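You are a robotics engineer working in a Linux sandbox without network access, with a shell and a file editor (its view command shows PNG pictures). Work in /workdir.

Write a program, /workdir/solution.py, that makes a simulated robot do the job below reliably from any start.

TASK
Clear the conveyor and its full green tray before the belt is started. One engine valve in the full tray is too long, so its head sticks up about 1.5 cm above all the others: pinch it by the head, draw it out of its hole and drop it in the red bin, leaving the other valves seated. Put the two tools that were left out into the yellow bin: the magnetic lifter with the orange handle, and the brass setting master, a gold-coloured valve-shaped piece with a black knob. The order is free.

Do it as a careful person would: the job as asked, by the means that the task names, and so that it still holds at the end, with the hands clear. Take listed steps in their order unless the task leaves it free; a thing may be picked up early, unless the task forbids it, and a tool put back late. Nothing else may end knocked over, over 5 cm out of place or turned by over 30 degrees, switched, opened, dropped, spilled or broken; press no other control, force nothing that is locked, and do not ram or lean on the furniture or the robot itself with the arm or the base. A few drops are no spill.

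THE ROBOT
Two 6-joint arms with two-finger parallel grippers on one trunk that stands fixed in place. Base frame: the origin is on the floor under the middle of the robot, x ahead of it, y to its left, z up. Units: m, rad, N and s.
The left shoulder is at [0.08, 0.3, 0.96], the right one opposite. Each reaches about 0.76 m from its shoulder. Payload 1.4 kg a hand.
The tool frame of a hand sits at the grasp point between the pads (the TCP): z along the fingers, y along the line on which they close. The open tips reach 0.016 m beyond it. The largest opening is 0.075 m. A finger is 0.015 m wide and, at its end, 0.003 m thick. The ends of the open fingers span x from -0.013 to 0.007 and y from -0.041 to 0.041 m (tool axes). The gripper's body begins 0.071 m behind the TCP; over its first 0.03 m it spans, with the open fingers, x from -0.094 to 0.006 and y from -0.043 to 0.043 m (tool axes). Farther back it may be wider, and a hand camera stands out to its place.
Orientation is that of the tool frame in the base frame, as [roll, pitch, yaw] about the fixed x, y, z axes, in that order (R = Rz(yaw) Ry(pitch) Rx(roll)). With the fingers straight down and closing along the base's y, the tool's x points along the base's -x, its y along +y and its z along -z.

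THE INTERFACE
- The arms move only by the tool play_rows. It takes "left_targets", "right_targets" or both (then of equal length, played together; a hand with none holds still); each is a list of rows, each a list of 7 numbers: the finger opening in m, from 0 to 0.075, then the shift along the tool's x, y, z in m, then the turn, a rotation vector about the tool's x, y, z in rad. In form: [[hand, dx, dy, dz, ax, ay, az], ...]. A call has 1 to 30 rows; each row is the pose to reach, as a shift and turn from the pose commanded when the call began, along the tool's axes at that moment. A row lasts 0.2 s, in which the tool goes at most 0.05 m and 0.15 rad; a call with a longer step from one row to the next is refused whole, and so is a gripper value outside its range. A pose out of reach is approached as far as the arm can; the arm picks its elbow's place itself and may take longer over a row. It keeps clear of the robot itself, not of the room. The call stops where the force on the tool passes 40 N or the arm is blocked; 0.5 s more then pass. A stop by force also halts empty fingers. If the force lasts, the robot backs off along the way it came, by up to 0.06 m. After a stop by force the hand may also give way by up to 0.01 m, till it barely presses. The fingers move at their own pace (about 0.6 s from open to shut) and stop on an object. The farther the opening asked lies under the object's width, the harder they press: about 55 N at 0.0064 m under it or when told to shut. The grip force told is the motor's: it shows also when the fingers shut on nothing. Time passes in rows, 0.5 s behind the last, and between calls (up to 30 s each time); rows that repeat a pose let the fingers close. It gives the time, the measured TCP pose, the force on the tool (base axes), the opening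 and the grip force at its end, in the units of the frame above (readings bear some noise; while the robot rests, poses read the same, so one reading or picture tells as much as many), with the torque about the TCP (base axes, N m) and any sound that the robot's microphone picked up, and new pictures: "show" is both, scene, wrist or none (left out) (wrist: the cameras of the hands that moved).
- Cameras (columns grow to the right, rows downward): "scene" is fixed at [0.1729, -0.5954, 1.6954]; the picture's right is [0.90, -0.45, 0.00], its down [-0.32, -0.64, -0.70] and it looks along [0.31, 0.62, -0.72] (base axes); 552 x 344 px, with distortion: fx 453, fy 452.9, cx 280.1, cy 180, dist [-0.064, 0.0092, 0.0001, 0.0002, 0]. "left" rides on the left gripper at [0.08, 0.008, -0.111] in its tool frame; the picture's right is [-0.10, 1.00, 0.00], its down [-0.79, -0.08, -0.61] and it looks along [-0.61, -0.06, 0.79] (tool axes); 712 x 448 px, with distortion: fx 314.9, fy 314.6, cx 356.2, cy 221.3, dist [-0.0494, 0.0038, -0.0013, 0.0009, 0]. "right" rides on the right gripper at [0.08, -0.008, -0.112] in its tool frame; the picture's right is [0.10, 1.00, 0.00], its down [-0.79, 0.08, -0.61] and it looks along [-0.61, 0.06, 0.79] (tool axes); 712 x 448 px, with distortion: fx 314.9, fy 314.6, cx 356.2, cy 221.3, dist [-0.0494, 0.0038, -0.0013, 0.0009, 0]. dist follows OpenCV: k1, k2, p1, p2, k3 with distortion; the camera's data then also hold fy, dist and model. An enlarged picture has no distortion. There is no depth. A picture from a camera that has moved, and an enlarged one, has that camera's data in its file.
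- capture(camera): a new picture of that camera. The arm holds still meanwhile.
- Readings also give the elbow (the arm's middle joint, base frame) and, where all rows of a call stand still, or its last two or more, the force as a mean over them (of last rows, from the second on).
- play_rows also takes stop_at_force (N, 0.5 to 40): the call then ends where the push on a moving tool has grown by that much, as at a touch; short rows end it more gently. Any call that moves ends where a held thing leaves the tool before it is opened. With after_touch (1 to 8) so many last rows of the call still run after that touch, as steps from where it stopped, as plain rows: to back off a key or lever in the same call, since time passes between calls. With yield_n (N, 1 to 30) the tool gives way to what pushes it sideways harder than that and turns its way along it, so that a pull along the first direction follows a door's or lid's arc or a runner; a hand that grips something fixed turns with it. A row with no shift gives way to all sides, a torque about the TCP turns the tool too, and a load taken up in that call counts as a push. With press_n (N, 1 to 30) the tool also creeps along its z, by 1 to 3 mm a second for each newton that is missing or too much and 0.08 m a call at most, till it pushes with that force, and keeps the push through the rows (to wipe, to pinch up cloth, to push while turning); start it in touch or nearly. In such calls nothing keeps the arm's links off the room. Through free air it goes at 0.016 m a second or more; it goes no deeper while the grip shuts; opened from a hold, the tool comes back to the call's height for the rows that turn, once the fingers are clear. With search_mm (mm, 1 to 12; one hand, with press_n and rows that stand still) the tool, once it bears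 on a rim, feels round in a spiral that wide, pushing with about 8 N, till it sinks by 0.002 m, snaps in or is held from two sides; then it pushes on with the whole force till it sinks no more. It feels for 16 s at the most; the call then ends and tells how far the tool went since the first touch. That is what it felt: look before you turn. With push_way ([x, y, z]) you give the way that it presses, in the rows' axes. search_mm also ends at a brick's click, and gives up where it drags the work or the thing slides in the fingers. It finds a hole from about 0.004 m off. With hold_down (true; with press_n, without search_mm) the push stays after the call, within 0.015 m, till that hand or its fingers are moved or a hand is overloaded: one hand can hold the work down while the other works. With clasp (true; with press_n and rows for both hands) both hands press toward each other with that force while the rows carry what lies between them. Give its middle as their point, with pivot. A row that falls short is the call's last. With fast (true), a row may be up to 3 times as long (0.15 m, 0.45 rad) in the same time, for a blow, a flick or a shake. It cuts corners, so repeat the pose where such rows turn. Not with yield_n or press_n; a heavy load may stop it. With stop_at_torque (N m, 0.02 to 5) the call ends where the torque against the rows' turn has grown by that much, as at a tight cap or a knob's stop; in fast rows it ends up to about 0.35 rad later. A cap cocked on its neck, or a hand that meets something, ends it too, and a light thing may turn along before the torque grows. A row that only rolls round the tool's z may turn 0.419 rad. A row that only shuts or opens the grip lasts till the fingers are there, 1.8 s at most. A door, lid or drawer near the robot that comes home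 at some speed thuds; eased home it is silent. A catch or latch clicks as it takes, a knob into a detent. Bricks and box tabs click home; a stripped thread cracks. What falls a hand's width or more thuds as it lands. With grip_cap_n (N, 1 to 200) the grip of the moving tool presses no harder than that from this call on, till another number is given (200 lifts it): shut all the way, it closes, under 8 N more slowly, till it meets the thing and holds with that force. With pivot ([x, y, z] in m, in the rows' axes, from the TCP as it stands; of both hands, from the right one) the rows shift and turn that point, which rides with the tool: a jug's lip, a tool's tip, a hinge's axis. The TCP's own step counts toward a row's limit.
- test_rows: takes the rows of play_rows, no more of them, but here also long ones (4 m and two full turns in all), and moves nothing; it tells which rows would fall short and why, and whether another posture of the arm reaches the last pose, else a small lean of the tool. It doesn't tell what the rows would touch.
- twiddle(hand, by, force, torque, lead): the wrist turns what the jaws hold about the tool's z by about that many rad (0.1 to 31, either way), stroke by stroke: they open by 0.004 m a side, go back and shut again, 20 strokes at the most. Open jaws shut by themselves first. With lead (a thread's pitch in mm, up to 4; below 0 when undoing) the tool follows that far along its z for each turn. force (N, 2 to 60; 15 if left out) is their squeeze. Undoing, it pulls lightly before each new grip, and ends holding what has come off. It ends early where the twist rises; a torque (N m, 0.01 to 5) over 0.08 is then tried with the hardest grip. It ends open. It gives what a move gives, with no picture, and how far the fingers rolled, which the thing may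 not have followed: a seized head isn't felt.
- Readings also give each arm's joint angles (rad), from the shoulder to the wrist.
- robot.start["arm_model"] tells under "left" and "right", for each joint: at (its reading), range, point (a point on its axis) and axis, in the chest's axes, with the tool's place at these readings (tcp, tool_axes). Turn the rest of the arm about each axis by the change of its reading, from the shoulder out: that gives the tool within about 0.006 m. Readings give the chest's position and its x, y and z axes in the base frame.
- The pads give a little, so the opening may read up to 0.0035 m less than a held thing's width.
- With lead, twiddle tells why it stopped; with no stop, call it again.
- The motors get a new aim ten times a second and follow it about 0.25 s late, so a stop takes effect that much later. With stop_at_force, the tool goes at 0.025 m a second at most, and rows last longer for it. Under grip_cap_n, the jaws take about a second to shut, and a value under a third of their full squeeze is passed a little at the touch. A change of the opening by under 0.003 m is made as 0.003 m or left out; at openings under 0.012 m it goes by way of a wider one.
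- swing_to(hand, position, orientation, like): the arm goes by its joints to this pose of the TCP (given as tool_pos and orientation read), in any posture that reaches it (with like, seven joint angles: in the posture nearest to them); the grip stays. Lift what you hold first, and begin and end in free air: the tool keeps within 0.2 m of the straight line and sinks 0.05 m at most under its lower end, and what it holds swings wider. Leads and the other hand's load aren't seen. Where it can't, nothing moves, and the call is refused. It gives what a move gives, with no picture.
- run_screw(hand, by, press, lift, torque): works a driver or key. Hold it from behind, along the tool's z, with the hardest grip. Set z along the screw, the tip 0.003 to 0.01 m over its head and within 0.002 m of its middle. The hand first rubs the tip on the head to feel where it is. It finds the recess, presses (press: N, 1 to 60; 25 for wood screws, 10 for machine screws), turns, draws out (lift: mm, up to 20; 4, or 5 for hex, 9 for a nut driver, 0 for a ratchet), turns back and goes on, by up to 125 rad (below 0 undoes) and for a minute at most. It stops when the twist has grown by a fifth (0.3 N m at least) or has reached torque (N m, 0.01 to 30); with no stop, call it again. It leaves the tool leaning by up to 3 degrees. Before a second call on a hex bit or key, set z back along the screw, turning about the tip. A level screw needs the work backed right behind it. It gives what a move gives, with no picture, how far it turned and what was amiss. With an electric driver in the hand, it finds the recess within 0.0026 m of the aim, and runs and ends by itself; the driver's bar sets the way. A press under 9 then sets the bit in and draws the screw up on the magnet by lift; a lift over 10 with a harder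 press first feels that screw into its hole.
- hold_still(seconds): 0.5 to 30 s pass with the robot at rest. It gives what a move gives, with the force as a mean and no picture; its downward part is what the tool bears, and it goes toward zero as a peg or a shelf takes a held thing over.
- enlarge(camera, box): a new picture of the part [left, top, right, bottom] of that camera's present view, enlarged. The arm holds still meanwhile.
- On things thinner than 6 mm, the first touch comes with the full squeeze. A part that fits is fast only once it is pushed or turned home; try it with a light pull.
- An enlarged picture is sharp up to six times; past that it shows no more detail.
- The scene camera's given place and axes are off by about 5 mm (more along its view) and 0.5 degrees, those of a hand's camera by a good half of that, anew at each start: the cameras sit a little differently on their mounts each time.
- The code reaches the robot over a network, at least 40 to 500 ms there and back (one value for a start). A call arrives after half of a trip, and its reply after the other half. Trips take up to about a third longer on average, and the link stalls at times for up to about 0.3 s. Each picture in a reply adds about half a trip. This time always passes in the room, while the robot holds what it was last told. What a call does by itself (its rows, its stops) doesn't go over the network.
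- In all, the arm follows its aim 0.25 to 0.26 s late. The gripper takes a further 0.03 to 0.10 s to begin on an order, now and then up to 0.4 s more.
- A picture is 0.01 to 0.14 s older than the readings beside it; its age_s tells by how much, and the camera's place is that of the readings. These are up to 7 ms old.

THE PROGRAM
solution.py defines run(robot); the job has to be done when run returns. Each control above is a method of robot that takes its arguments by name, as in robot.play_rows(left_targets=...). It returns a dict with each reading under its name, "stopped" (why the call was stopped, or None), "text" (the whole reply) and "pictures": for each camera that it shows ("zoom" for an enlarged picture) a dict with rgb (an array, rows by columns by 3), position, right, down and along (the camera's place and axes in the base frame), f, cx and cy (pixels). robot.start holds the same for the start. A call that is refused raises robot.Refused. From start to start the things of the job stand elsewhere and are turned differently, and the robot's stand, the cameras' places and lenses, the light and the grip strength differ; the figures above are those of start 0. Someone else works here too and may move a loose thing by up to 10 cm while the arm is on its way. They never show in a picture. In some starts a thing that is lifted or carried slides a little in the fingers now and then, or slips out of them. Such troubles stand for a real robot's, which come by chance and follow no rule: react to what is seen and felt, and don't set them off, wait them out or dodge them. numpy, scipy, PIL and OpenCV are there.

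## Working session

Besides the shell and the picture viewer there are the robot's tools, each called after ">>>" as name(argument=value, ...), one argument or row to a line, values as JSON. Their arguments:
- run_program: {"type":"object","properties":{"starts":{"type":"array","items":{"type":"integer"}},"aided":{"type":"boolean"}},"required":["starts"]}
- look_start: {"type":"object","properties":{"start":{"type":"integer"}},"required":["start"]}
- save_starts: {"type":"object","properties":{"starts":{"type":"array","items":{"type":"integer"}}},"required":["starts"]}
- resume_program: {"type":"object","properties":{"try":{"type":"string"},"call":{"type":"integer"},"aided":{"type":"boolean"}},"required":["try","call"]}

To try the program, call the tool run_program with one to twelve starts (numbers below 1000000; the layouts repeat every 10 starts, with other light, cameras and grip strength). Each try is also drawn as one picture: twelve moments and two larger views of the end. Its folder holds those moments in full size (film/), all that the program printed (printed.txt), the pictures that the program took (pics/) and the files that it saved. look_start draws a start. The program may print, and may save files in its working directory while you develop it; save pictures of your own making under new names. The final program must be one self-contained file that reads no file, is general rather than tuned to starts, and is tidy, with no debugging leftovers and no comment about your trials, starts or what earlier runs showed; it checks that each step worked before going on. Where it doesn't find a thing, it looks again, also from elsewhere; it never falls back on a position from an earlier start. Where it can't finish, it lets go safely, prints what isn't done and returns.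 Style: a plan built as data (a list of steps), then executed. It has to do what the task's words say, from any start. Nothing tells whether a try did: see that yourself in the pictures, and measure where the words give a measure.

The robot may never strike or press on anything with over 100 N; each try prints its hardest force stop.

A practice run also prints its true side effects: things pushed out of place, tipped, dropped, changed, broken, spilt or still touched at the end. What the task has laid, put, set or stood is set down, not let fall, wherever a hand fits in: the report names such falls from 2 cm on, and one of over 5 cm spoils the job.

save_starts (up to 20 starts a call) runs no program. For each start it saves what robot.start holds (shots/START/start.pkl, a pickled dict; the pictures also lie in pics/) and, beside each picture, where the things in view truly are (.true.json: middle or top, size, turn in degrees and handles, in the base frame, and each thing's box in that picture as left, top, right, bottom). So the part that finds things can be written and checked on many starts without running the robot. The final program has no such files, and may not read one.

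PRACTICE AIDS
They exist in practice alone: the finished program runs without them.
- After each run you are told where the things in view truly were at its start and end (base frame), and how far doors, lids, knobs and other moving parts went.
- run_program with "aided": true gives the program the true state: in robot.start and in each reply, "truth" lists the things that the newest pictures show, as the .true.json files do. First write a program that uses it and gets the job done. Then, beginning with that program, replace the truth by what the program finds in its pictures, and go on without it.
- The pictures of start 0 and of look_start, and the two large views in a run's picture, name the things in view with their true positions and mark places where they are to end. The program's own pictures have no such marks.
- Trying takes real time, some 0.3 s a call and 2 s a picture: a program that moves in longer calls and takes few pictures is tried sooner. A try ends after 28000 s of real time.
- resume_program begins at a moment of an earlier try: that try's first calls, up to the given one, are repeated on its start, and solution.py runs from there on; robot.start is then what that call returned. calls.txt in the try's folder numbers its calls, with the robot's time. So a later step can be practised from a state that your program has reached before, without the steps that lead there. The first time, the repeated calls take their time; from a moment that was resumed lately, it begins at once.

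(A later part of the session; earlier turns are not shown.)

```bash
cd /workdir; ls; ls src dev runs; wc -l src/*; cat dev/mk.sh; cat dev/wrap.py
```

```text
dev
pics
runs
shots
solution.py
src
start0
dev:
_sol.py
base.py
base2.py
c.py
cal.pkl
ed.py
ev.py
evp.py
evv.py
kin.py
lib.py
mk.sh
mont.py
p1.py
t1.py
t10.py
t11.py
t12.py
t13.py
t14.py
t15.py
t16.py
t17.py
t18.py
t19.py
t2.py
t20.py
t21.py
t22.py
t23.py
t24.py
t25.py
t3.py
t4.py
t5.py
t6.py
t7.py
t8.py
t9.py
v.py
vis.py
wrap.py

runs:
002_start3
003_start8
004_start2
004_start3
004_start8
005_start2
005_start3
005_start8
006_start2
006_start3
006_start8
007_start8
008_start8
009_start8
010_start0
010_start2
010_start3
011_start2
011_start3
011_start4
011_start6

src:
a_head.py
b_vision.py
c_arm.py
d_cell.py
e_job.py
  205 src/a_head.py
  348 src/b_vision.py
  206 src/c_arm.py
  238 src/d_cell.py
  341 src/e_job.py
 1338 total
#!/bin/bash
cd /workdir
if [ "$1" = final ]; then cat src/*.py > solution.py; else cat src/*.py dev/wrap.py > solution.py; fi
python3 -m py_compile solution.py && rm -rf __pycache__ && wc -l solution.py


# ======== DEV WRAPPER (not part of the final program) ========
import pickle as _pk, time as _tm, traceback as _tb, sys as _sys, builtins as _bi
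_F = open("dbg.txt", "w"); _LOG = {"views": [], "calls": [], "truth": []}; _S = {"job": None, "n": 0, "t": 0, "T": {}}
np.set_printoptions(precision=4, suppress=True, linewidth=220)
def _say(*a): _bi.print(f"[{_S['n']:3d} {_S['t']:6.1f}]", *a, file=_F, flush=True)
def print(*a): _say("PRINT", *a); _bi.print(f"[{_S['n']}]", *a)
def _stack(): return ">".join(f.name for f in _tb.extract_stack() if f.name in vars(Job) and f.name != "__init__")
def _pack(v):
    return dict(png=cv2.imencode(".png", v.rgb.astype(np.uint8))[1], blind=np.packbits(v.blind > 0), position=v.position, axes=v.axes, focal=v.focal, centre=v.centre, dist=v.dist)
class _Rob:
    def __init__(s, r): s.r, s.start, s.Refused = r, r.start, r.Refused; s.see(r.start)
    def see(s, o):
        _S["t"] = o.get("clock", _S["t"])
        for t in o.get("truth") or []:
            if t["name"] != "engine valve":
                old = _S["T"].get(t["name"]); _S["T"][t["name"]] = t
                if old is None or np.abs(np.subtract(old["centre"], t["centre"])).max() > 0.0015: _say("  truth", t["name"], t["centre"], t.get("yaw"), t.get("tilt"))
    def __getattr__(s, name):
        def call(**k):
            o = getattr(s.r, name)(**k); _S["n"] += 1; s.see(o)
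            if o.get("stopped"): _say("STOPPED", o["stopped"])
            if name == "play_rows":
                h = "left" if "left_targets" in k else "right"
                _LOG["calls"].append((_S["n"], _stack(), h, k, {a: b for a, b in o.items() if a not in ("pictures", "truth")}))
            return o
        return call
def _state(): 
    c = _S["job"].cell
    return None if c is None else dict(origin=c.lattice.origin, yaw=c.lattice.yaw, corner=c.corner, bins=dict(c.bins), lying={r.name: p for r, p in c.lying.items()})
def _wrap(owner, name, after):
    f = owner[name] if isinstance(owner, dict) else getattr(owner, name)
    def g(*a, **k):
        n = _S["n"]; o = f(*a, **k); after(o, a, k, _S["n"] - n); return o
    g.__name__ = name
    if isinstance(owner, dict): owner[name] = g
    else: setattr(owner, name, g)
def _view(o, a, k, n):
    d = dict(view=_pack(o), n=_S["n"], where=_stack(), truth=dict(_S["T"]), cell=_state())
    if isinstance(a[0], Hand):
        h = a[0]; d.update(side=h.side, pose=h.pose(), opening=h.opening, joints=h.joints, camera=(h.camera.position, h.camera.axes), load=h.load and (h.load.rod.name, h.load.middle, h.load.axis))
    _LOG["views"].append(d); _say("view", len(_LOG["views"]) - 1, d["where"], d.get("pose", [""])[0], d.get("opening", ""))
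def _settled(o, a, k, n):
    p, R = a[0].pose(); P, Q = a[0].pose(a[1]); _say("settle", n, "calls err", ((p - P) * 1000).round(1), np.degrees(np.linalg.norm(rotation_vector(R.T @ Q))).round(1), "F", a[0].read("contact_force"))
_G = globals()
_wrap(Hand, "look", _view); _wrap(Job, "zoom", _view); _wrap(Hand, "settle", _settled)
_wrap(Hand, "grip", lambda o, a, k, n: _say("grip", round(a[1], 4), "->", a[0].opening, a[0].read("grasp_force")))
_wrap(Hand, "fit_offsets", lambda o, a, k, n: _say("offsets", np.degrees(a[0].offsets).round(2), (a[0].shift * 1000).round(1), "misfit", round(o, 2)))
_wrap(Cell, "miscount", lambda o, a, k, n: _say("miscount", o))
_wrap(Job, "find_tray", lambda o, a, k, n: _say("cell", a[0].cell.tray))
_wrap(_G, "camera_offset", lambda o, a, k, n: _say("camera_offset", (o * 1000).round(1)))
_wrap(_G, "fit_rod", lambda o, a, k, n: o[1] > 0.25 and _say("fit_rod", a[1].name[:6], o[0], *np.round(o[1:], 2)))
_wrap(_G, "fit_bin", lambda o, a, k, n: _say("fit_bin", a[1], o[0], *np.round(o[1:], 2)))
_wrap(_G, "lock_on_heads", lambda o, a, k, n: _say("lock", o and (len(o[1]), ((o[0].position - a[0].position) * 1000).round(1), np.degrees(rotation_vector(o[0].axes @ a[0].axes.T)).round(2))))
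_wrap(_G, "standing_out", lambda o, a, k, n: _say("holes", (o < 0).sum(), "seated of", len(o), "raised", *a[1][o > 0, :2].round(3)))
_wrap(_G, "plan_grasp", lambda o, a, k, n: _say("plan_grasp", a[1].side, o[0], round(o[1], 2)))
_wrap(_G, "plan_release", lambda o, a, k, n: _say("plan_release", o[0], "axis", (leaning(*o[0][:3]) @ a[2].axis).round(2), round(o[1], 2)))
_wrap(Hand, "check_load", lambda o, a, k, n: _say("load", a[0].load.middle, a[0].load.axis, "world", a[0].pose()[0] + a[0].pose()[1] @ a[0].load.middle))
_wrap(Job, "__init__", lambda o, a, k, n: _S.update(job=a[0]))
_run = run
def run(robot):
    try: _run(_Rob(robot))
    except Exception: _say(_tb.format_exc()); _bi.print("CRASH", _tb.format_exc()[-600:])
    _pk.dump(_LOG, open("log.pkl", "wb"))
```

```bash
cd /workdir; cat src/a_head.py src/b_vision.py
```

```text
"""Clear the conveyor: the two tools go into the yellow bin, the long valve into the red bin.

The joint readings are off by several degrees, so each hand first calibrates itself: its camera
against its own fingers, and its joints against the lattice of valve heads in the tray. Things are
found by fitting their shapes to pictures, poses are chosen by a small collision-checked search,
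and every step is checked by sight or by the grip before the next one begins.
"""
import copy
from collections import namedtuple
from dataclasses import dataclass
from functools import cached_property

import cv2
import numpy as np
from scipy import ndimage
from scipy.optimize import least_squares
from scipy.spatial import cKDTree
from scipy.spatial.transform import Rotation

# ---------------------------------------------------------------- shapes (m)

BELT_Z = 0.805                        # top of the conveyor's bed
HEADS_Z = 0.929                       # rims of the seated valves' heads
HEAD_RADIUS = 0.014
LEAST_RISE, MOST_RISE = 0.006, 0.016  # how far a long valve may stand out
HEAD_SPACING = 0.03312                # to the nearest heads, along the tray's diagonals
HEADS_SPAN = np.array([0.350, 0.4465])   # between the outermost heads, across and along the belt
TRAY_HALF = np.array([0.197, 0.247])
BIN_RIM = np.array([0.079, 0.0515])   # half length and half width
BIN_BASE = np.array([0.074, 0.0465])
BIN_FLOOR_Z, BIN_RIM_Z = BELT_Z + 0.004, BELT_Z + 0.059
# Strips along the conveyor: distance from its middle line, half width, top.
STRIPS = [(-0.140, 0.020, 0.820), (0.140, 0.020, 0.820),      # chains
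          (-0.220, 0.012, 0.870), (0.220, 0.012, 0.870),      # guide rails
          (0.440, 0.200, 1.020)]                              # controls and fixtures behind it

# Edges of a finger that its camera sees: tool x, distance behind the pad's face, tool z.
FINGER_EDGES = np.array([[[7.0, 1.7, 13.2], [7.5, 6.4, -14.5]], [[7.5, 6.4, -14.5], [9.1, 18.9, -46.4]],
                         [[-6.5, 0.0, 15.7], [-18.0, 0.0, 2.5]], [[-18.0, 0.0, 2.5], [-38.3, 1.0, -23.2]]]) / 1000
# Its front and back outline from the tip up: tool x, thickness, tool z.
FINGER_OUTLINE = np.array([[[5, 2.5, 16], [7, 6.5, -14], [8, 19, -46], [8, 27, -68]],
                           [[-6.5, 2.5, 16], [-38, 9, -23], [-64, 18, -48], [-90, 22, -68]]]) / 1000
WIDE_OPEN = 0.075
HEAD_OPENING = 0.044                  # fits round one head and between its neighbours
HEAD_PINCH = np.array([-0.001, 0.0, 0.0105])  # where the lowest such head lies between the pads (tool axes)
LET_GO = 0.010                        # how far the fingers open to let go
DRAW = 0.105                          # brings the long valve's tip out of its hole
UP = np.array([0.0, 0.0, 1.0])


RED, ORANGE, YELLOW, BRASS, BLACK, STEEL = range(6)      # colour classes
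Part = namedtuple("Part", "start end radius colour taper", defaults=[0.0])


@dataclass(frozen=True, eq=False)
class Rod:
    """A long round thing, made of parts that are given from its tip on."""
    name: str
    parts: tuple
    grip_span: tuple                  # where along it the fingers may close
    grip_width: float
    rest_height: float                # of its middle, and its slope, when it lies on a flat
    rest_slope: float
    easy_fall: float                  # how far its higher end may well sink when it is let go

    @property
    def length(self):
        return self.parts[-1].end

    @property
    def shank(self):
        return max(self.parts, key=lambda part: part.end - part.start)

    @cached_property
    def outline(self):
        """Points of the outline. Columns: the part, the place from the middle, the offset across, and at a
        part's end the way out along the axis and how far its round face and its taper reach that way."""
        rows = []
        for k, (start, end, radius, _, taper) in enumerate(self.parts):
            rows += [(k, place, side * radius, 0, 0, 0)
                     for place in np.arange(start + taper + 0.001, end, 0.003) for side in (-1, 1)]
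            for way, place, slant in ((-1, start + taper, taper), (1, end, 0)):
                covered = self.parts[k + way].radius if 0 <= k + way < len(self.parts) else -1
                rows += [(k, place, share * radius, way, radius * np.sqrt(1 - share ** 2), slant * (1 - abs(share)))
                         for share in (-0.8, -0.6, -0.4, 0, 0.4, 0.6, 0.8) if abs(share) * radius > covered + 0.001]
        return (np.array(rows) - [0, self.length / 2, 0, 0, 0, 0]).T

    def balls(self, middle, axis):
        """Centres and radii of balls that fill the thing."""
        rows = [(place, part.radius) for part in self.parts
                for place in np.arange(part.end, part.start + part.taper, -0.007)]
        places, radii = np.array(rows).T
        places = np.clip(places, 0.4 * radii, self.length - 0.4 * radii) - self.length / 2
        return middle + places[:, None] * axis, radii


LIFTER = Rod("magnetic lifter", (Part(0, .010, .008, STEEL), Part(.010, .037, .0033, STEEL),
                                 Part(.037, .122, .0095, ORANGE, .004)), (.055, .075), .018, .009, 0.0, .008)
MASTER = Rod("brass setting master", (Part(0, .092, .0028, BRASS), Part(.092, .103, .014, BRASS, .009),
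                                      Part(.103, .122, .006, BLACK)), (.055, .080), .0056, .0095, 0.108, .008)
VALVE = Rod("long valve", (Part(0, .099, .0028, STEEL), Part(.099, .110, .014, STEEL, .009)),
            (.055, .085), .0056, .0085, 0.102, .025)
BIN_COLOURS = {"red": RED, "yellow": YELLOW}


class Setback(Exception):
    """A step did not work out; it may be tried again."""


# ---------------------------------------------------------------- geometry

def unit(v):
    return v / np.maximum(np.linalg.norm(v, axis=-1, keepdims=True), 1e-9)


def dot(a, b):
    return (a * b).sum(-1)


def ramp(x, zero, one):
    return np.clip((x - zero) / (one - zero), 0, 1)


def turn(axis, angle):
    vectors = np.asarray(axis, float) * np.asarray(angle, float)[..., None]
    return Rotation.from_rotvec(vectors.reshape(-1, 3)).as_matrix().reshape(vectors.shape + (3,))


def apply(R, v):
    return (R @ np.asarray(v, float)[..., None])[..., 0]


def inverse(R):
    return np.swapaxes(R, -1, -2)


def rotation_vector(R):
    return Rotation.from_matrix(R).as_rotvec()


def angle_about(axis, a, b):
    return np.arctan2(dot(axis, np.cross(a, b)), dot(a, b) - dot(a, axis) * dot(b, axis))


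def direction(yaw, slope=0.0):
    yaw, slope = np.broadcast_arrays(yaw, slope)
    return np.stack([np.cos(yaw) * np.cos(slope), np.sin(yaw) * np.cos(slope), np.sin(slope)], -1)


def rod_pose(middle, axis):
    return np.r_[middle, np.arctan2(axis[1], axis[0]), np.arcsin(np.clip(axis[2], -1, 1))]


def frame(x, towards_z):
    """Axes with the given x, whose z is as near as it can be to towards_z."""
    y = unit(np.cross(towards_z, x))
    return np.stack([np.broadcast_to(x, y.shape), y, np.cross(x, y)], -1)


def leaning(heading, lean, spin=0.0):
    """Tool axes: fingers down, then leant towards the heading and spun about their own line."""
    return turn(UP, heading) @ turn([0, 1, 0], np.pi - np.asarray(lean)) @ turn(UP, spin)


def to_local(points, origin, yaw):
    return (points[..., :2] - origin[:2]) @ turn(UP, yaw)[:2, :2]


def combinations(*values):
    return np.stack(np.meshgrid(*values, indexing="ij"), -1).reshape(-1, len(values))


def flat_grid(low, high, z, step):
    xs, ys = np.arange(low[0], high[0], step), np.arange(low[1], high[1], step)
    return combinations(xs, ys, [z]).reshape(len(xs), len(ys), 3)


def search(cost, seeds, spread, rounds=8, batch=300):
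    """Minimise cost over rows of parameters, by shrinking random steps from the best rows so far."""
    random = np.random.default_rng(0)
    rows = np.array(seeds, float, ndmin=2)
    costs = np.concatenate([cost(part) for part in np.array_split(rows, 1 + len(rows) // 1000)])
    for k in range(rounds):
        best = np.argsort(costs)[:max(4, 24 - 4 * k)]
        steps = random.normal(size=(batch, rows.shape[1])) * random.uniform(0.2, 1, (batch, 1))
        tried = rows[random.choice(best, batch)] + steps * spread * 0.75 ** k
        rows, costs = np.vstack([rows[best], tried]), np.concatenate([costs[best], cost(tried)])
    return rows[costs.argmin()], costs.min()


def finger_points(opening):
    """Points along both fingers' edges, in tool axes."""
    edges = np.concatenate([np.linspace(a, b, 5, endpoint=False)
                            for line in FINGER_OUTLINE for a, b in zip(line, line[1:])] + [FINGER_OUTLINE[:, -1]])
    finger = np.vstack([edges * [1, 0, 1], edges]) + np.asarray(opening)[..., None, None] * [0, 0.5, 0]
    return finger, finger * [1, -1, 1]


def hand_balls():
    """Centres (tool axes) and radii of balls that fill the gripper's body, the wrist and the camera."""
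    groups = [(combinations(np.linspace(-0.086, 0.0, 7), [-0.038, 0.038], [-0.080]), 0.009),
              (combinations([-0.086, 0.0], np.linspace(-0.025, 0.025, 5), [-0.080]), 0.009),
              (np.array([[-0.044, 0, -0.115]]), 0.040), (np.array([[-0.044, 0, -0.175]]), 0.060),
              (np.array([[0.080, 0, -0.115], [0.045, 0, -0.130]]), 0.022)]
    return np.vstack([g for g, _ in groups]), np.concatenate([np.full(len(g), r) for g, r in groups])

# ---------------------------------------------------------------- pictures

class View:
    """A picture with its camera. Pixels that show the hand itself are blind."""

    def __init__(self, picture):
        self.rgb = np.asarray(picture["rgb"], np.float32)
        self.size = np.array(self.rgb.shape[1::-1])
        self.position = np.array(picture["position"], float)
        axes = np.column_stack([picture["right"], picture["down"], picture["along"]])
        self.axes = Rotation.from_matrix(axes).as_matrix()
        self.focal = np.array([picture["f"], picture.get("fy", picture["f"])])
        self.centre = np.array([picture["cx"], picture["cy"]])
        self.dist = np.array(picture.get("dist", np.zeros(5)), float)
        self.blind = np.zeros(self.rgb.shape[:2], np.uint8)

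    def placed(self, position, axes):
        view = copy.copy(self)
        view.position, view.axes = position, axes
        return view

    def silhouette(self, solids):
        """The pixels that show the solids, each a set of corners."""
        pixels = np.zeros_like(self.blind)
        for corners in solids:
            cv2.fillConvexPoly(pixels, cv2.convexHull(np.rint(self.project(corners)).astype(np.int32)), 1)
        return pixels

    def without(self, pixels, margin):
        """The view, blind also at those pixels and so many more round them."""
        view = copy.copy(self)
        view.blind = self.blind | cv2.dilate(pixels, np.ones((2 * margin + 1,) * 2))
        for cached in ("smooth", "green", "tone", "classes"):
            vars(view).pop(cached, None)
        return view

    def distort(self, n):
        k1, k2, p1, p2, k3 = self.dist
        x, y = np.clip(n[..., 0], -2, 2), np.clip(n[..., 1], -2, 2)
        r2 = x * x + y * y
        k = 1 + r2 * (k1 + r2 * (k2 + r2 * k3))
        return np.stack([x * k + 2 * p1 * x * y + p2 * (r2 + 2 * x * x),
                         y * k + p1 * (r2 + 2 * y * y) + 2 * p2 * x * y], -1)

    def project(self, points):
        c = (points - self.position) @ self.axes
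        return self.distort(c[..., :2] / np.maximum(c[..., 2:], 1e-3)) * self.focal + self.centre

    def on_plane(self, pixels, z):
        n = target = (pixels - self.centre) / self.focal
        for _ in range(8):
            n = n + target - self.distort(n)
        rays = np.concatenate([n, np.ones_like(n[..., :1])], -1) @ self.axes.T
        return self.position + rays * (z - self.position[2]) / np.minimum(rays[..., 2:], -1e-3)

    def sample(self, image, points):
        """The image's values at the points; NaN where they are not seen."""
        pixels = self.project(points).reshape(-1, 2).astype(np.float32)
        rows = np.resize(pixels, (1 + len(pixels) // 1024, 1024, 2))
        values = cv2.remap(image, rows, None, cv2.INTER_LINEAR, borderValue=(np.nan,) * 4)
        return values.reshape((-1,) + image.shape[2:])[:len(pixels)].reshape(points.shape[:-1] + image.shape[2:])

    def sees(self, points, elevation=0.0):
        steep = unit(self.position - points)[..., 2] > np.sin(np.radians(elevation))
        return steep & np.isfinite(self.sample(self.green, points))

    @cached_property
    def smooth(self):
        return np.where(self.blind[..., None] > 0, np.float32("nan"), cv2.GaussianBlur(self.rgb, (0, 0), 0.8))

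    @cached_property
    def green(self):
        r, g, b = np.moveaxis(self.smooth, -1, 0)
        return (g - (r + b) / 2) / (g + 12)

    @cached_property
    def tone(self):
        return np.sqrt(self.smooth + 4)

    @cached_property
    def classes(self):
        """How far each pixel belongs to each colour class. Brass mirrors what is near, so any warm hue will do."""
        r, g, b = np.moveaxis(self.smooth, -1, 0)
        strength, hue = (r - b) / (r + 10), (g - b) / np.maximum(r - b, 1)
        vivid = ramp(strength, 0.36, 0.54)
        return np.stack([ramp(strength, 0.28, 0.42) * ramp(hue, 0.32, 0.22),
                         vivid * ramp(hue, 0.20, 0.28) * ramp(hue, 0.54, 0.46),
                         vivid * ramp(hue, 0.40, 0.50) * ramp(hue, 1.35, 1.10),
                         vivid * ramp(hue, 0.08, 0.20) * ramp(hue, 1.35, 1.10),
                         ramp(r / np.median(self.rgb[..., 0]), 0.85, 0.5) * ramp(strength, 0.55, 0.4),
                         ramp(self.green, 0.35, 0.22)], -1)


def camera_offset(shots):
    """How far a hand's camera sits off its stated place, from (view in tool axes, opening) pairs."""
    lines = []
    for view, opening in shots:
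        tone = cv2.GaussianBlur(np.sqrt(view.rgb + 4), (0, 0), 1.0)
        gx, gy = cv2.Sobel(tone, -1, 1, 0) / 8, cv2.Sobel(tone, -1, 0, 1) / 8
        for side in (-1, 1):
            for a, b in FINGER_EDGES:
                points = (np.linspace(a, b, 12) + [0, opening / 2, 0]) * [1, side, 1]
                ends = view.project(points[[0, -1]])
                dx, dy = unit(ends[1] - ends[0]).tolist()
                edge = np.linalg.norm(gx * dy - gy * dx, axis=2) - np.linalg.norm(gx * dx + gy * dy, axis=2)
                lines.append((view, points, np.maximum(edge, 0) / (np.abs(edge) + 0.5)))
    offset = np.zeros(3)
    for step, counts in ((0.001, (8, 8, 8)), (0.0003, (4, 4, 4))):
        steps = combinations(*(np.arange(-n, n + 1) for n in counts)) * [step, step, 2.5 * step]
        tried = offset + steps @ shots[0][0].axes.T
        fit = sum(np.nansum(view.sample(edge, points - tried[:, None]), 1) for view, points, edge in lines)
        offset = tried[fit.argmax()]
    return offset


# ---------------------------------------------------------------- the tray's lattice of heads

@dataclass
class Lattice:
    """Where the tray has holes, or would have if it went on: one of them, and the yaw of its short side."""
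    origin: np.ndarray
    yaw: float

    @property
    def steps(self):
        return HEAD_SPACING * direction(self.yaw + np.pi / 4 + np.array([0, np.pi / 2]))

    def nearest(self, points):
        return self.origin + np.round((points - self.origin) @ self.steps.T / HEAD_SPACING ** 2) @ self.steps

    def in_view(self, view, elevation):
        middle = self.nearest(np.clip(view.on_plane(view.size / 2, HEADS_Z), self.origin - 0.2, self.origin + 0.2))
        holes = middle + combinations(np.arange(-18, 19), np.arange(-18, 19)) @ self.steps
        return holes[view.sees(holes, elevation)]


def head_blobs(view):
    """Rough middles of the round, non-green patches of a head's size."""
    grid = flat_grid((0.2, -0.9), (0.95, 0.6), HEADS_Z, 0.001)
    seen = view.sees(grid, 20)
    green = np.nan_to_num(view.sample(view.green, grid))
    level = cv2.blur(cv2.dilate(cv2.blur(green, (3, 3)), np.ones((35, 35))), (15, 15))
    metal = (green < 0.5 * level) | (level < 0.12) | ~seen
    depth = cv2.GaussianBlur(cv2.distanceTransform(metal.astype(np.uint8), cv2.DIST_L2, 5), (0, 0), 2)
    peaks = (depth == cv2.dilate(depth, np.ones((21, 21)))) & (depth > 7) & (depth < 17)
    return grid[peaks & (cv2.erode(seen.astype(np.uint8), np.ones((15, 15))) > 0)]


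def largest_lattice(points):
    """The largest set of points that is a square lattice seen in perspective, and their places in it."""
    best = np.zeros(0, int), np.zeros((0, 2))
    flat, tried = points[:, :2].copy(), np.zeros(len(points), bool)
    for seed in range(len(points) if len(points) > 8 else 0):
        distances, around = cKDTree(flat).query(flat[seed], 5)
        arms = flat[around[1:]] - flat[seed]
        order = np.argsort(np.arctan2(arms[:, 1], arms[:, 0]))
        lopsided = np.abs(arms[order[:2]] + arms[order[2:]]).max() > 0.008
        if tried[seed] or lopsided or distances[1] < 0.022 or distances[4] > 0.045:
            continue
        members, places = np.r_[seed, around[1:][order]], np.array([[0., 0], [1, 0], [0, 1], [-1, 0], [0, -1]])
        for _ in range(12):
            if len(members) > 8:
                mapping = cv2.findHomography(flat[members], places)[0]
            else:
                affine = np.linalg.lstsq(np.c_[flat[members], np.ones(len(members))], places, rcond=None)[0]
                mapping = np.vstack([affine.T, [0, 0, 1]])
            if mapping is None:
                break
            mapped = cv2.perspectiveTransform(flat[None], mapping)[0]
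            whole = np.round(mapped)
            fits = (np.linalg.norm(mapped - whole, axis=1) < 0.16) & (cKDTree(places).query(whole)[0] < 2.1)
            if fits.sum() <= len(members):
                break
            members, places = np.flatnonzero(fits), whole[fits]
        tried[members] = True
        if len(members) > len(best[0]):
            best = members, places
    return best


def head_middles(view, holes, reach=0.004):
    """Fit a circle to the outline of the head over each hole: the middles, and which were found."""
    outward = direction(np.linspace(0, 2 * np.pi, 36, endpoint=False))
    radii = HEAD_RADIUS + np.arange(-reach, reach, 0.0004)
    profiles = view.sample(view.green, holes[:, None, None] + outward[:, None] * radii[:, None])
    middles, found = holes.copy(), np.zeros(len(holes), bool)
    for k, profile in enumerate(profiles):
        seen = np.isfinite(profile).all(1)
        if seen.sum() < 24:
            continue
        tray, metal = np.percentile(profile[seen].max(1), 60), np.median(profile[seen, 0])
        first = (profile > (tray + metal) / 2).argmax(1)
        spokes = np.flatnonzero(seen & (first > 0))
        if tray - metal < 0.08 or len(spokes) < 18:
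            continue
        before, after = profile[spokes, first[spokes] - 1], profile[spokes, first[spokes]]
        edge = radii[first[spokes] - 1] + 0.0004 * ((tray + metal) / 2 - before) / (after - before)
        terms, weights = np.c_[outward[spokes, :2], np.ones(len(spokes))], np.ones(len(spokes))
        for _ in range(5):
            circle = np.linalg.lstsq(terms * weights[:, None], edge * weights, rcond=None)[0]
            misfit = edge - terms @ circle
            weights = 1 / np.hypot(1, misfit / 0.0005)
        found[k] = (np.abs(misfit) < 0.001).sum() >= 17 and abs(circle[2] - HEAD_RADIUS) < 0.002
        middles[k, :2] += circle[:2]
    return middles, found


def align(view, holes, pixels):
    """The view, placed so that the pixels look at the holes."""
    def moved(x):
        return view.placed(view.position + x[:3], Rotation.from_rotvec(x[3:]).as_matrix() @ view.axes)

    def misfit(x):
        return np.r_[(moved(x).on_plane(pixels, HEADS_Z) - holes)[:, :2].ravel() / 0.0005, x[:3] / 0.02, x[3:] / 0.1]

    return moved(least_squares(misfit, np.zeros(6), loss="soft_l1", x_scale=[0.01] * 3 + [0.05] * 3).x)


def lock_on_heads(view, lattice):
    """Place a nearly right view by the seated heads: the view and those heads, or None."""
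    for reach in (0.005, 0.003):
        holes = lattice.in_view(view, 17)
        middles, found = head_middles(view, holes, reach)
        if found.sum() < 7:
            return None
        view = align(view, holes[found], view.project(middles[found]))
    return view, holes[found]


def discover_lattice(view):
    """Find the lattice with nothing known of it: the view, placed to suit, and the lattice, or None."""
    blobs = head_blobs(view)
    members, places = largest_lattice(blobs)
    if len(members) < 10:
        return None
    heads, places = blobs[members], places - np.round(places.mean(0))
    diagonal = np.angle(np.vdot((places - places.mean(0)) @ [1, 1j], (heads - heads.mean(0)) @ [1, 1j, 0]))
    holes = places @ Lattice(None, diagonal - np.pi / 4).steps
    origin = (heads - holes).mean(0)
    return align(view, origin + holes, view.project(heads)), Lattice(origin, diagonal % (np.pi / 2) - np.pi / 4)


def standing_out(view, holes):
    """Per hole: 1 if its head is seen to stand out, -1 if it is seen seated, else 0."""
    sight = unit(holes - view.position)
    away = unit(sight * [1, 1, 0])
    verdicts = np.zeros(len(holes))
    for guess in np.linspace(MOST_RISE, 0, 6):
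        middles, found = head_middles(view, holes + guess * UP)
        rise = guess - dot(middles - holes, away) * sight[:, 2] / dot(sight, away)
        found &= (np.abs(np.cross(away, middles - holes)[:, 2]) < 0.002) & (rise < MOST_RISE + 0.002)
        verdicts[found] = np.sign(rise[found] - 0.6 * LEAST_RISE)
    return verdicts * (view.sees(holes, 30) & ~view.sees(holes, 62))


# ---------------------------------------------------------------- bins and rods

def outline_evidence(view, points, outward, colours, far_side=None):
    """How well each point shows as the sharp edge of a patch of its colour; NaN where it is not seen.

    With points beyond the patch's far side, a mere blend of what lies on its two sides does not count.
    """
    inside, outside = (view.sample(view.classes, points + k * outward)[:, np.arange(len(colours)), colours]
                       for k in (-1, 1))
    inner, outer, farther = view.sample(view.tone, np.stack([points + k * outward for k in (-1, 1, 2.5)]))
    texture = np.nan_to_num(np.linalg.norm(farther - outer, axis=-1))
    if far_side is not None:
        span = np.nan_to_num(view.sample(view.tone, far_side) - outer)
        outer = outer + span * ramp(dot(inner - outer, span), 0, dot(span, span) + 1e-6)[..., None]
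    step = np.maximum(np.linalg.norm(inner - outer, axis=-1) - texture, 0)
    return inside * (0.5 * (1 - outside) + (0.5 + 0.5 * outside) * step / (step + 0.7))


def agreement(evidence, piece):
    """How well an outline shows as a whole, from 0 to 1: each piece has to. Four pieces make a part."""
    pieces = np.unique(piece).astype(int)
    members = pieces[:, None] == piece
    weights = members.sum(1) ** 0.7
    weights /= np.sqrt(np.bincount(pieces // 4, weights))[pieces // 4]
    means = np.nan_to_num(evidence, nan=0.2) @ members.T / members.sum(1)
    return np.exp(np.average(np.log(means + 0.05), 1, weights)) - 0.05


def bin_evidence(view, colour, poses, margin):
    """Per pose (x, y, yaw, how much higher it stands to this camera): how well the bin's rim shows."""
    places = np.vstack([combinations([-1, 1], np.linspace(-0.75, 0.75, 8), [0]),
                        combinations([-1, 1], np.linspace(-0.85, 0.85, 10), [0])[:, [1, 0, 2]]])
    axes = inverse(turn(UP, poses[:, 2]))
    rim = (poses[:, [0, 1, 3]] + BIN_RIM_Z * UP)[:, None] + places * [*BIN_RIM, 0] @ axes
    found = outline_evidence(view, rim, margin * np.trunc(places) @ axes, np.full(len(places), colour))
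    return agreement(found, np.repeat(range(4), [8, 8, 10, 10]))


def fit_bin(view, colour, corners, known=None):
    """The bin's best pose within the corners, rather near the known one, and how well it shows there."""
    grid = flat_grid(corners.min(0), corners.max(0), BIN_RIM_Z - 0.015, 0.008)
    cover = cv2.blur(np.nan_to_num(view.sample(view.classes, grid)[..., colour]), (6, 6))
    places = grid.reshape(-1, 3)[np.argsort(-cover.ravel())[:300]]
    seeds = [[x, y, yaw, 0] for x, y, _ in places for yaw in np.radians(np.arange(0, 180, 12))]

    def cost(poses):
        moved = 0 if known is None else np.linalg.norm((poses - known) * [1, 1, 0.07, 0], axis=1)
        return (0.15 * ramp(moved, 0.01, 0.05) + 0.05 * (poses[:, 3] / 0.01) ** 2
                - 0.3 * bin_evidence(view, colour, poses, 0.006) - 0.7 * bin_evidence(view, colour, poses, 0.002))

    pose, _ = min((search(cost, rows, [0.012, 0.012, 0.12, 0.008], rounds=12, batch=200)
                   for rows in (seeds, known) if rows is not None), key=lambda option: option[1])
    return pose, bin_evidence(view, colour, pose[None], 0.002)[0]


def rod_evidence(view, rod, poses):
    """Per pose (x, y, z, yaw, slope): how well the rod's parts show, each by its sides and ends."""
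    part, place, offset, way, face, taper = rod.outline
    axis = direction(poses[:, 3], poses[:, 4])[:, None]
    centres = poses[:, None, :3] + place[:, None] * axis
    sight = unit(centres - view.position)
    across = unit(np.cross(axis, sight))
    onward = way[:, None] * np.cross(sight, across)
    reach = np.maximum(face * np.abs(dot(axis, sight)), taper * np.abs(dot(axis, onward)))
    points = centres + offset[:, None] * across + reach[..., None] * onward
    margin = np.maximum(0.0012, 1.6 * np.linalg.norm(poses[:, :3] - view.position, axis=1) / view.focal[0])
    outward = margin[:, None, None] * (1.3 * onward + (np.sign(offset) * (way == 0))[:, None] * across)
    far_side = None
    if rod.shank.colour == STEEL:     # with no colour of its own, the edge of a shadow would pass for it
        far_side = np.where(way[:, None], points + outward, 2 * centres - points - outward)
    found = outline_evidence(view, points, outward, [rod.parts[int(k)].colour for k in part], far_side)
    return agreement(found, 4 * part + np.where(way, 2 + (way > 0), offset > 0)) * ramp(margin, 0.0034, 0.0026)


def rod_seeds(view, rod, corners, support):
    """Poses of the rod lying on the support, wherever the picture has lines of its colour."""
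    grid = flat_grid(corners.min(0), corners.max(0), support + rod.rest_height, 0.001)
    tone = view.sample(view.tone, grid)
    gx, gy = np.nan_to_num(np.gradient(tone, axis=(0, 1)))
    twice = ((gx + 1j * gy) ** 2).sum(-1)
    twice = ndimage.gaussian_filter(twice / (np.abs(twice) + 0.1), 2 + 500 * rod.grip_width / 2)[::3, ::3]
    grid = grid[::3, ::3]
    weight = (np.abs(twice) * np.nan_to_num(view.sample(view.classes, grid)[..., rod.shank.colour])).ravel()
    best = np.argsort(-weight)[:np.clip((weight > 0.04).sum(), 1, 2500)]
    places, yaws = grid.reshape(-1, 3)[best], np.angle(twice).ravel()[best] / 2
    return np.vstack([np.c_[places, yaws + k * np.pi / 2, np.full(len(best), rod.rest_slope)] for k in (-1, 1)])


def fit_rod(view, rod, seeds, spread=(0.004, 0.004, 0, 0.08, 0), doubt=lambda poses: 0):
    """The rod's best pose near the seeds, and how well it shows there, less the doubt about that pose."""
    pose, cost = search(lambda poses: doubt(poses) - rod_evidence(view, rod, poses), seeds, spread, rounds=10)
    return pose, -cost
```

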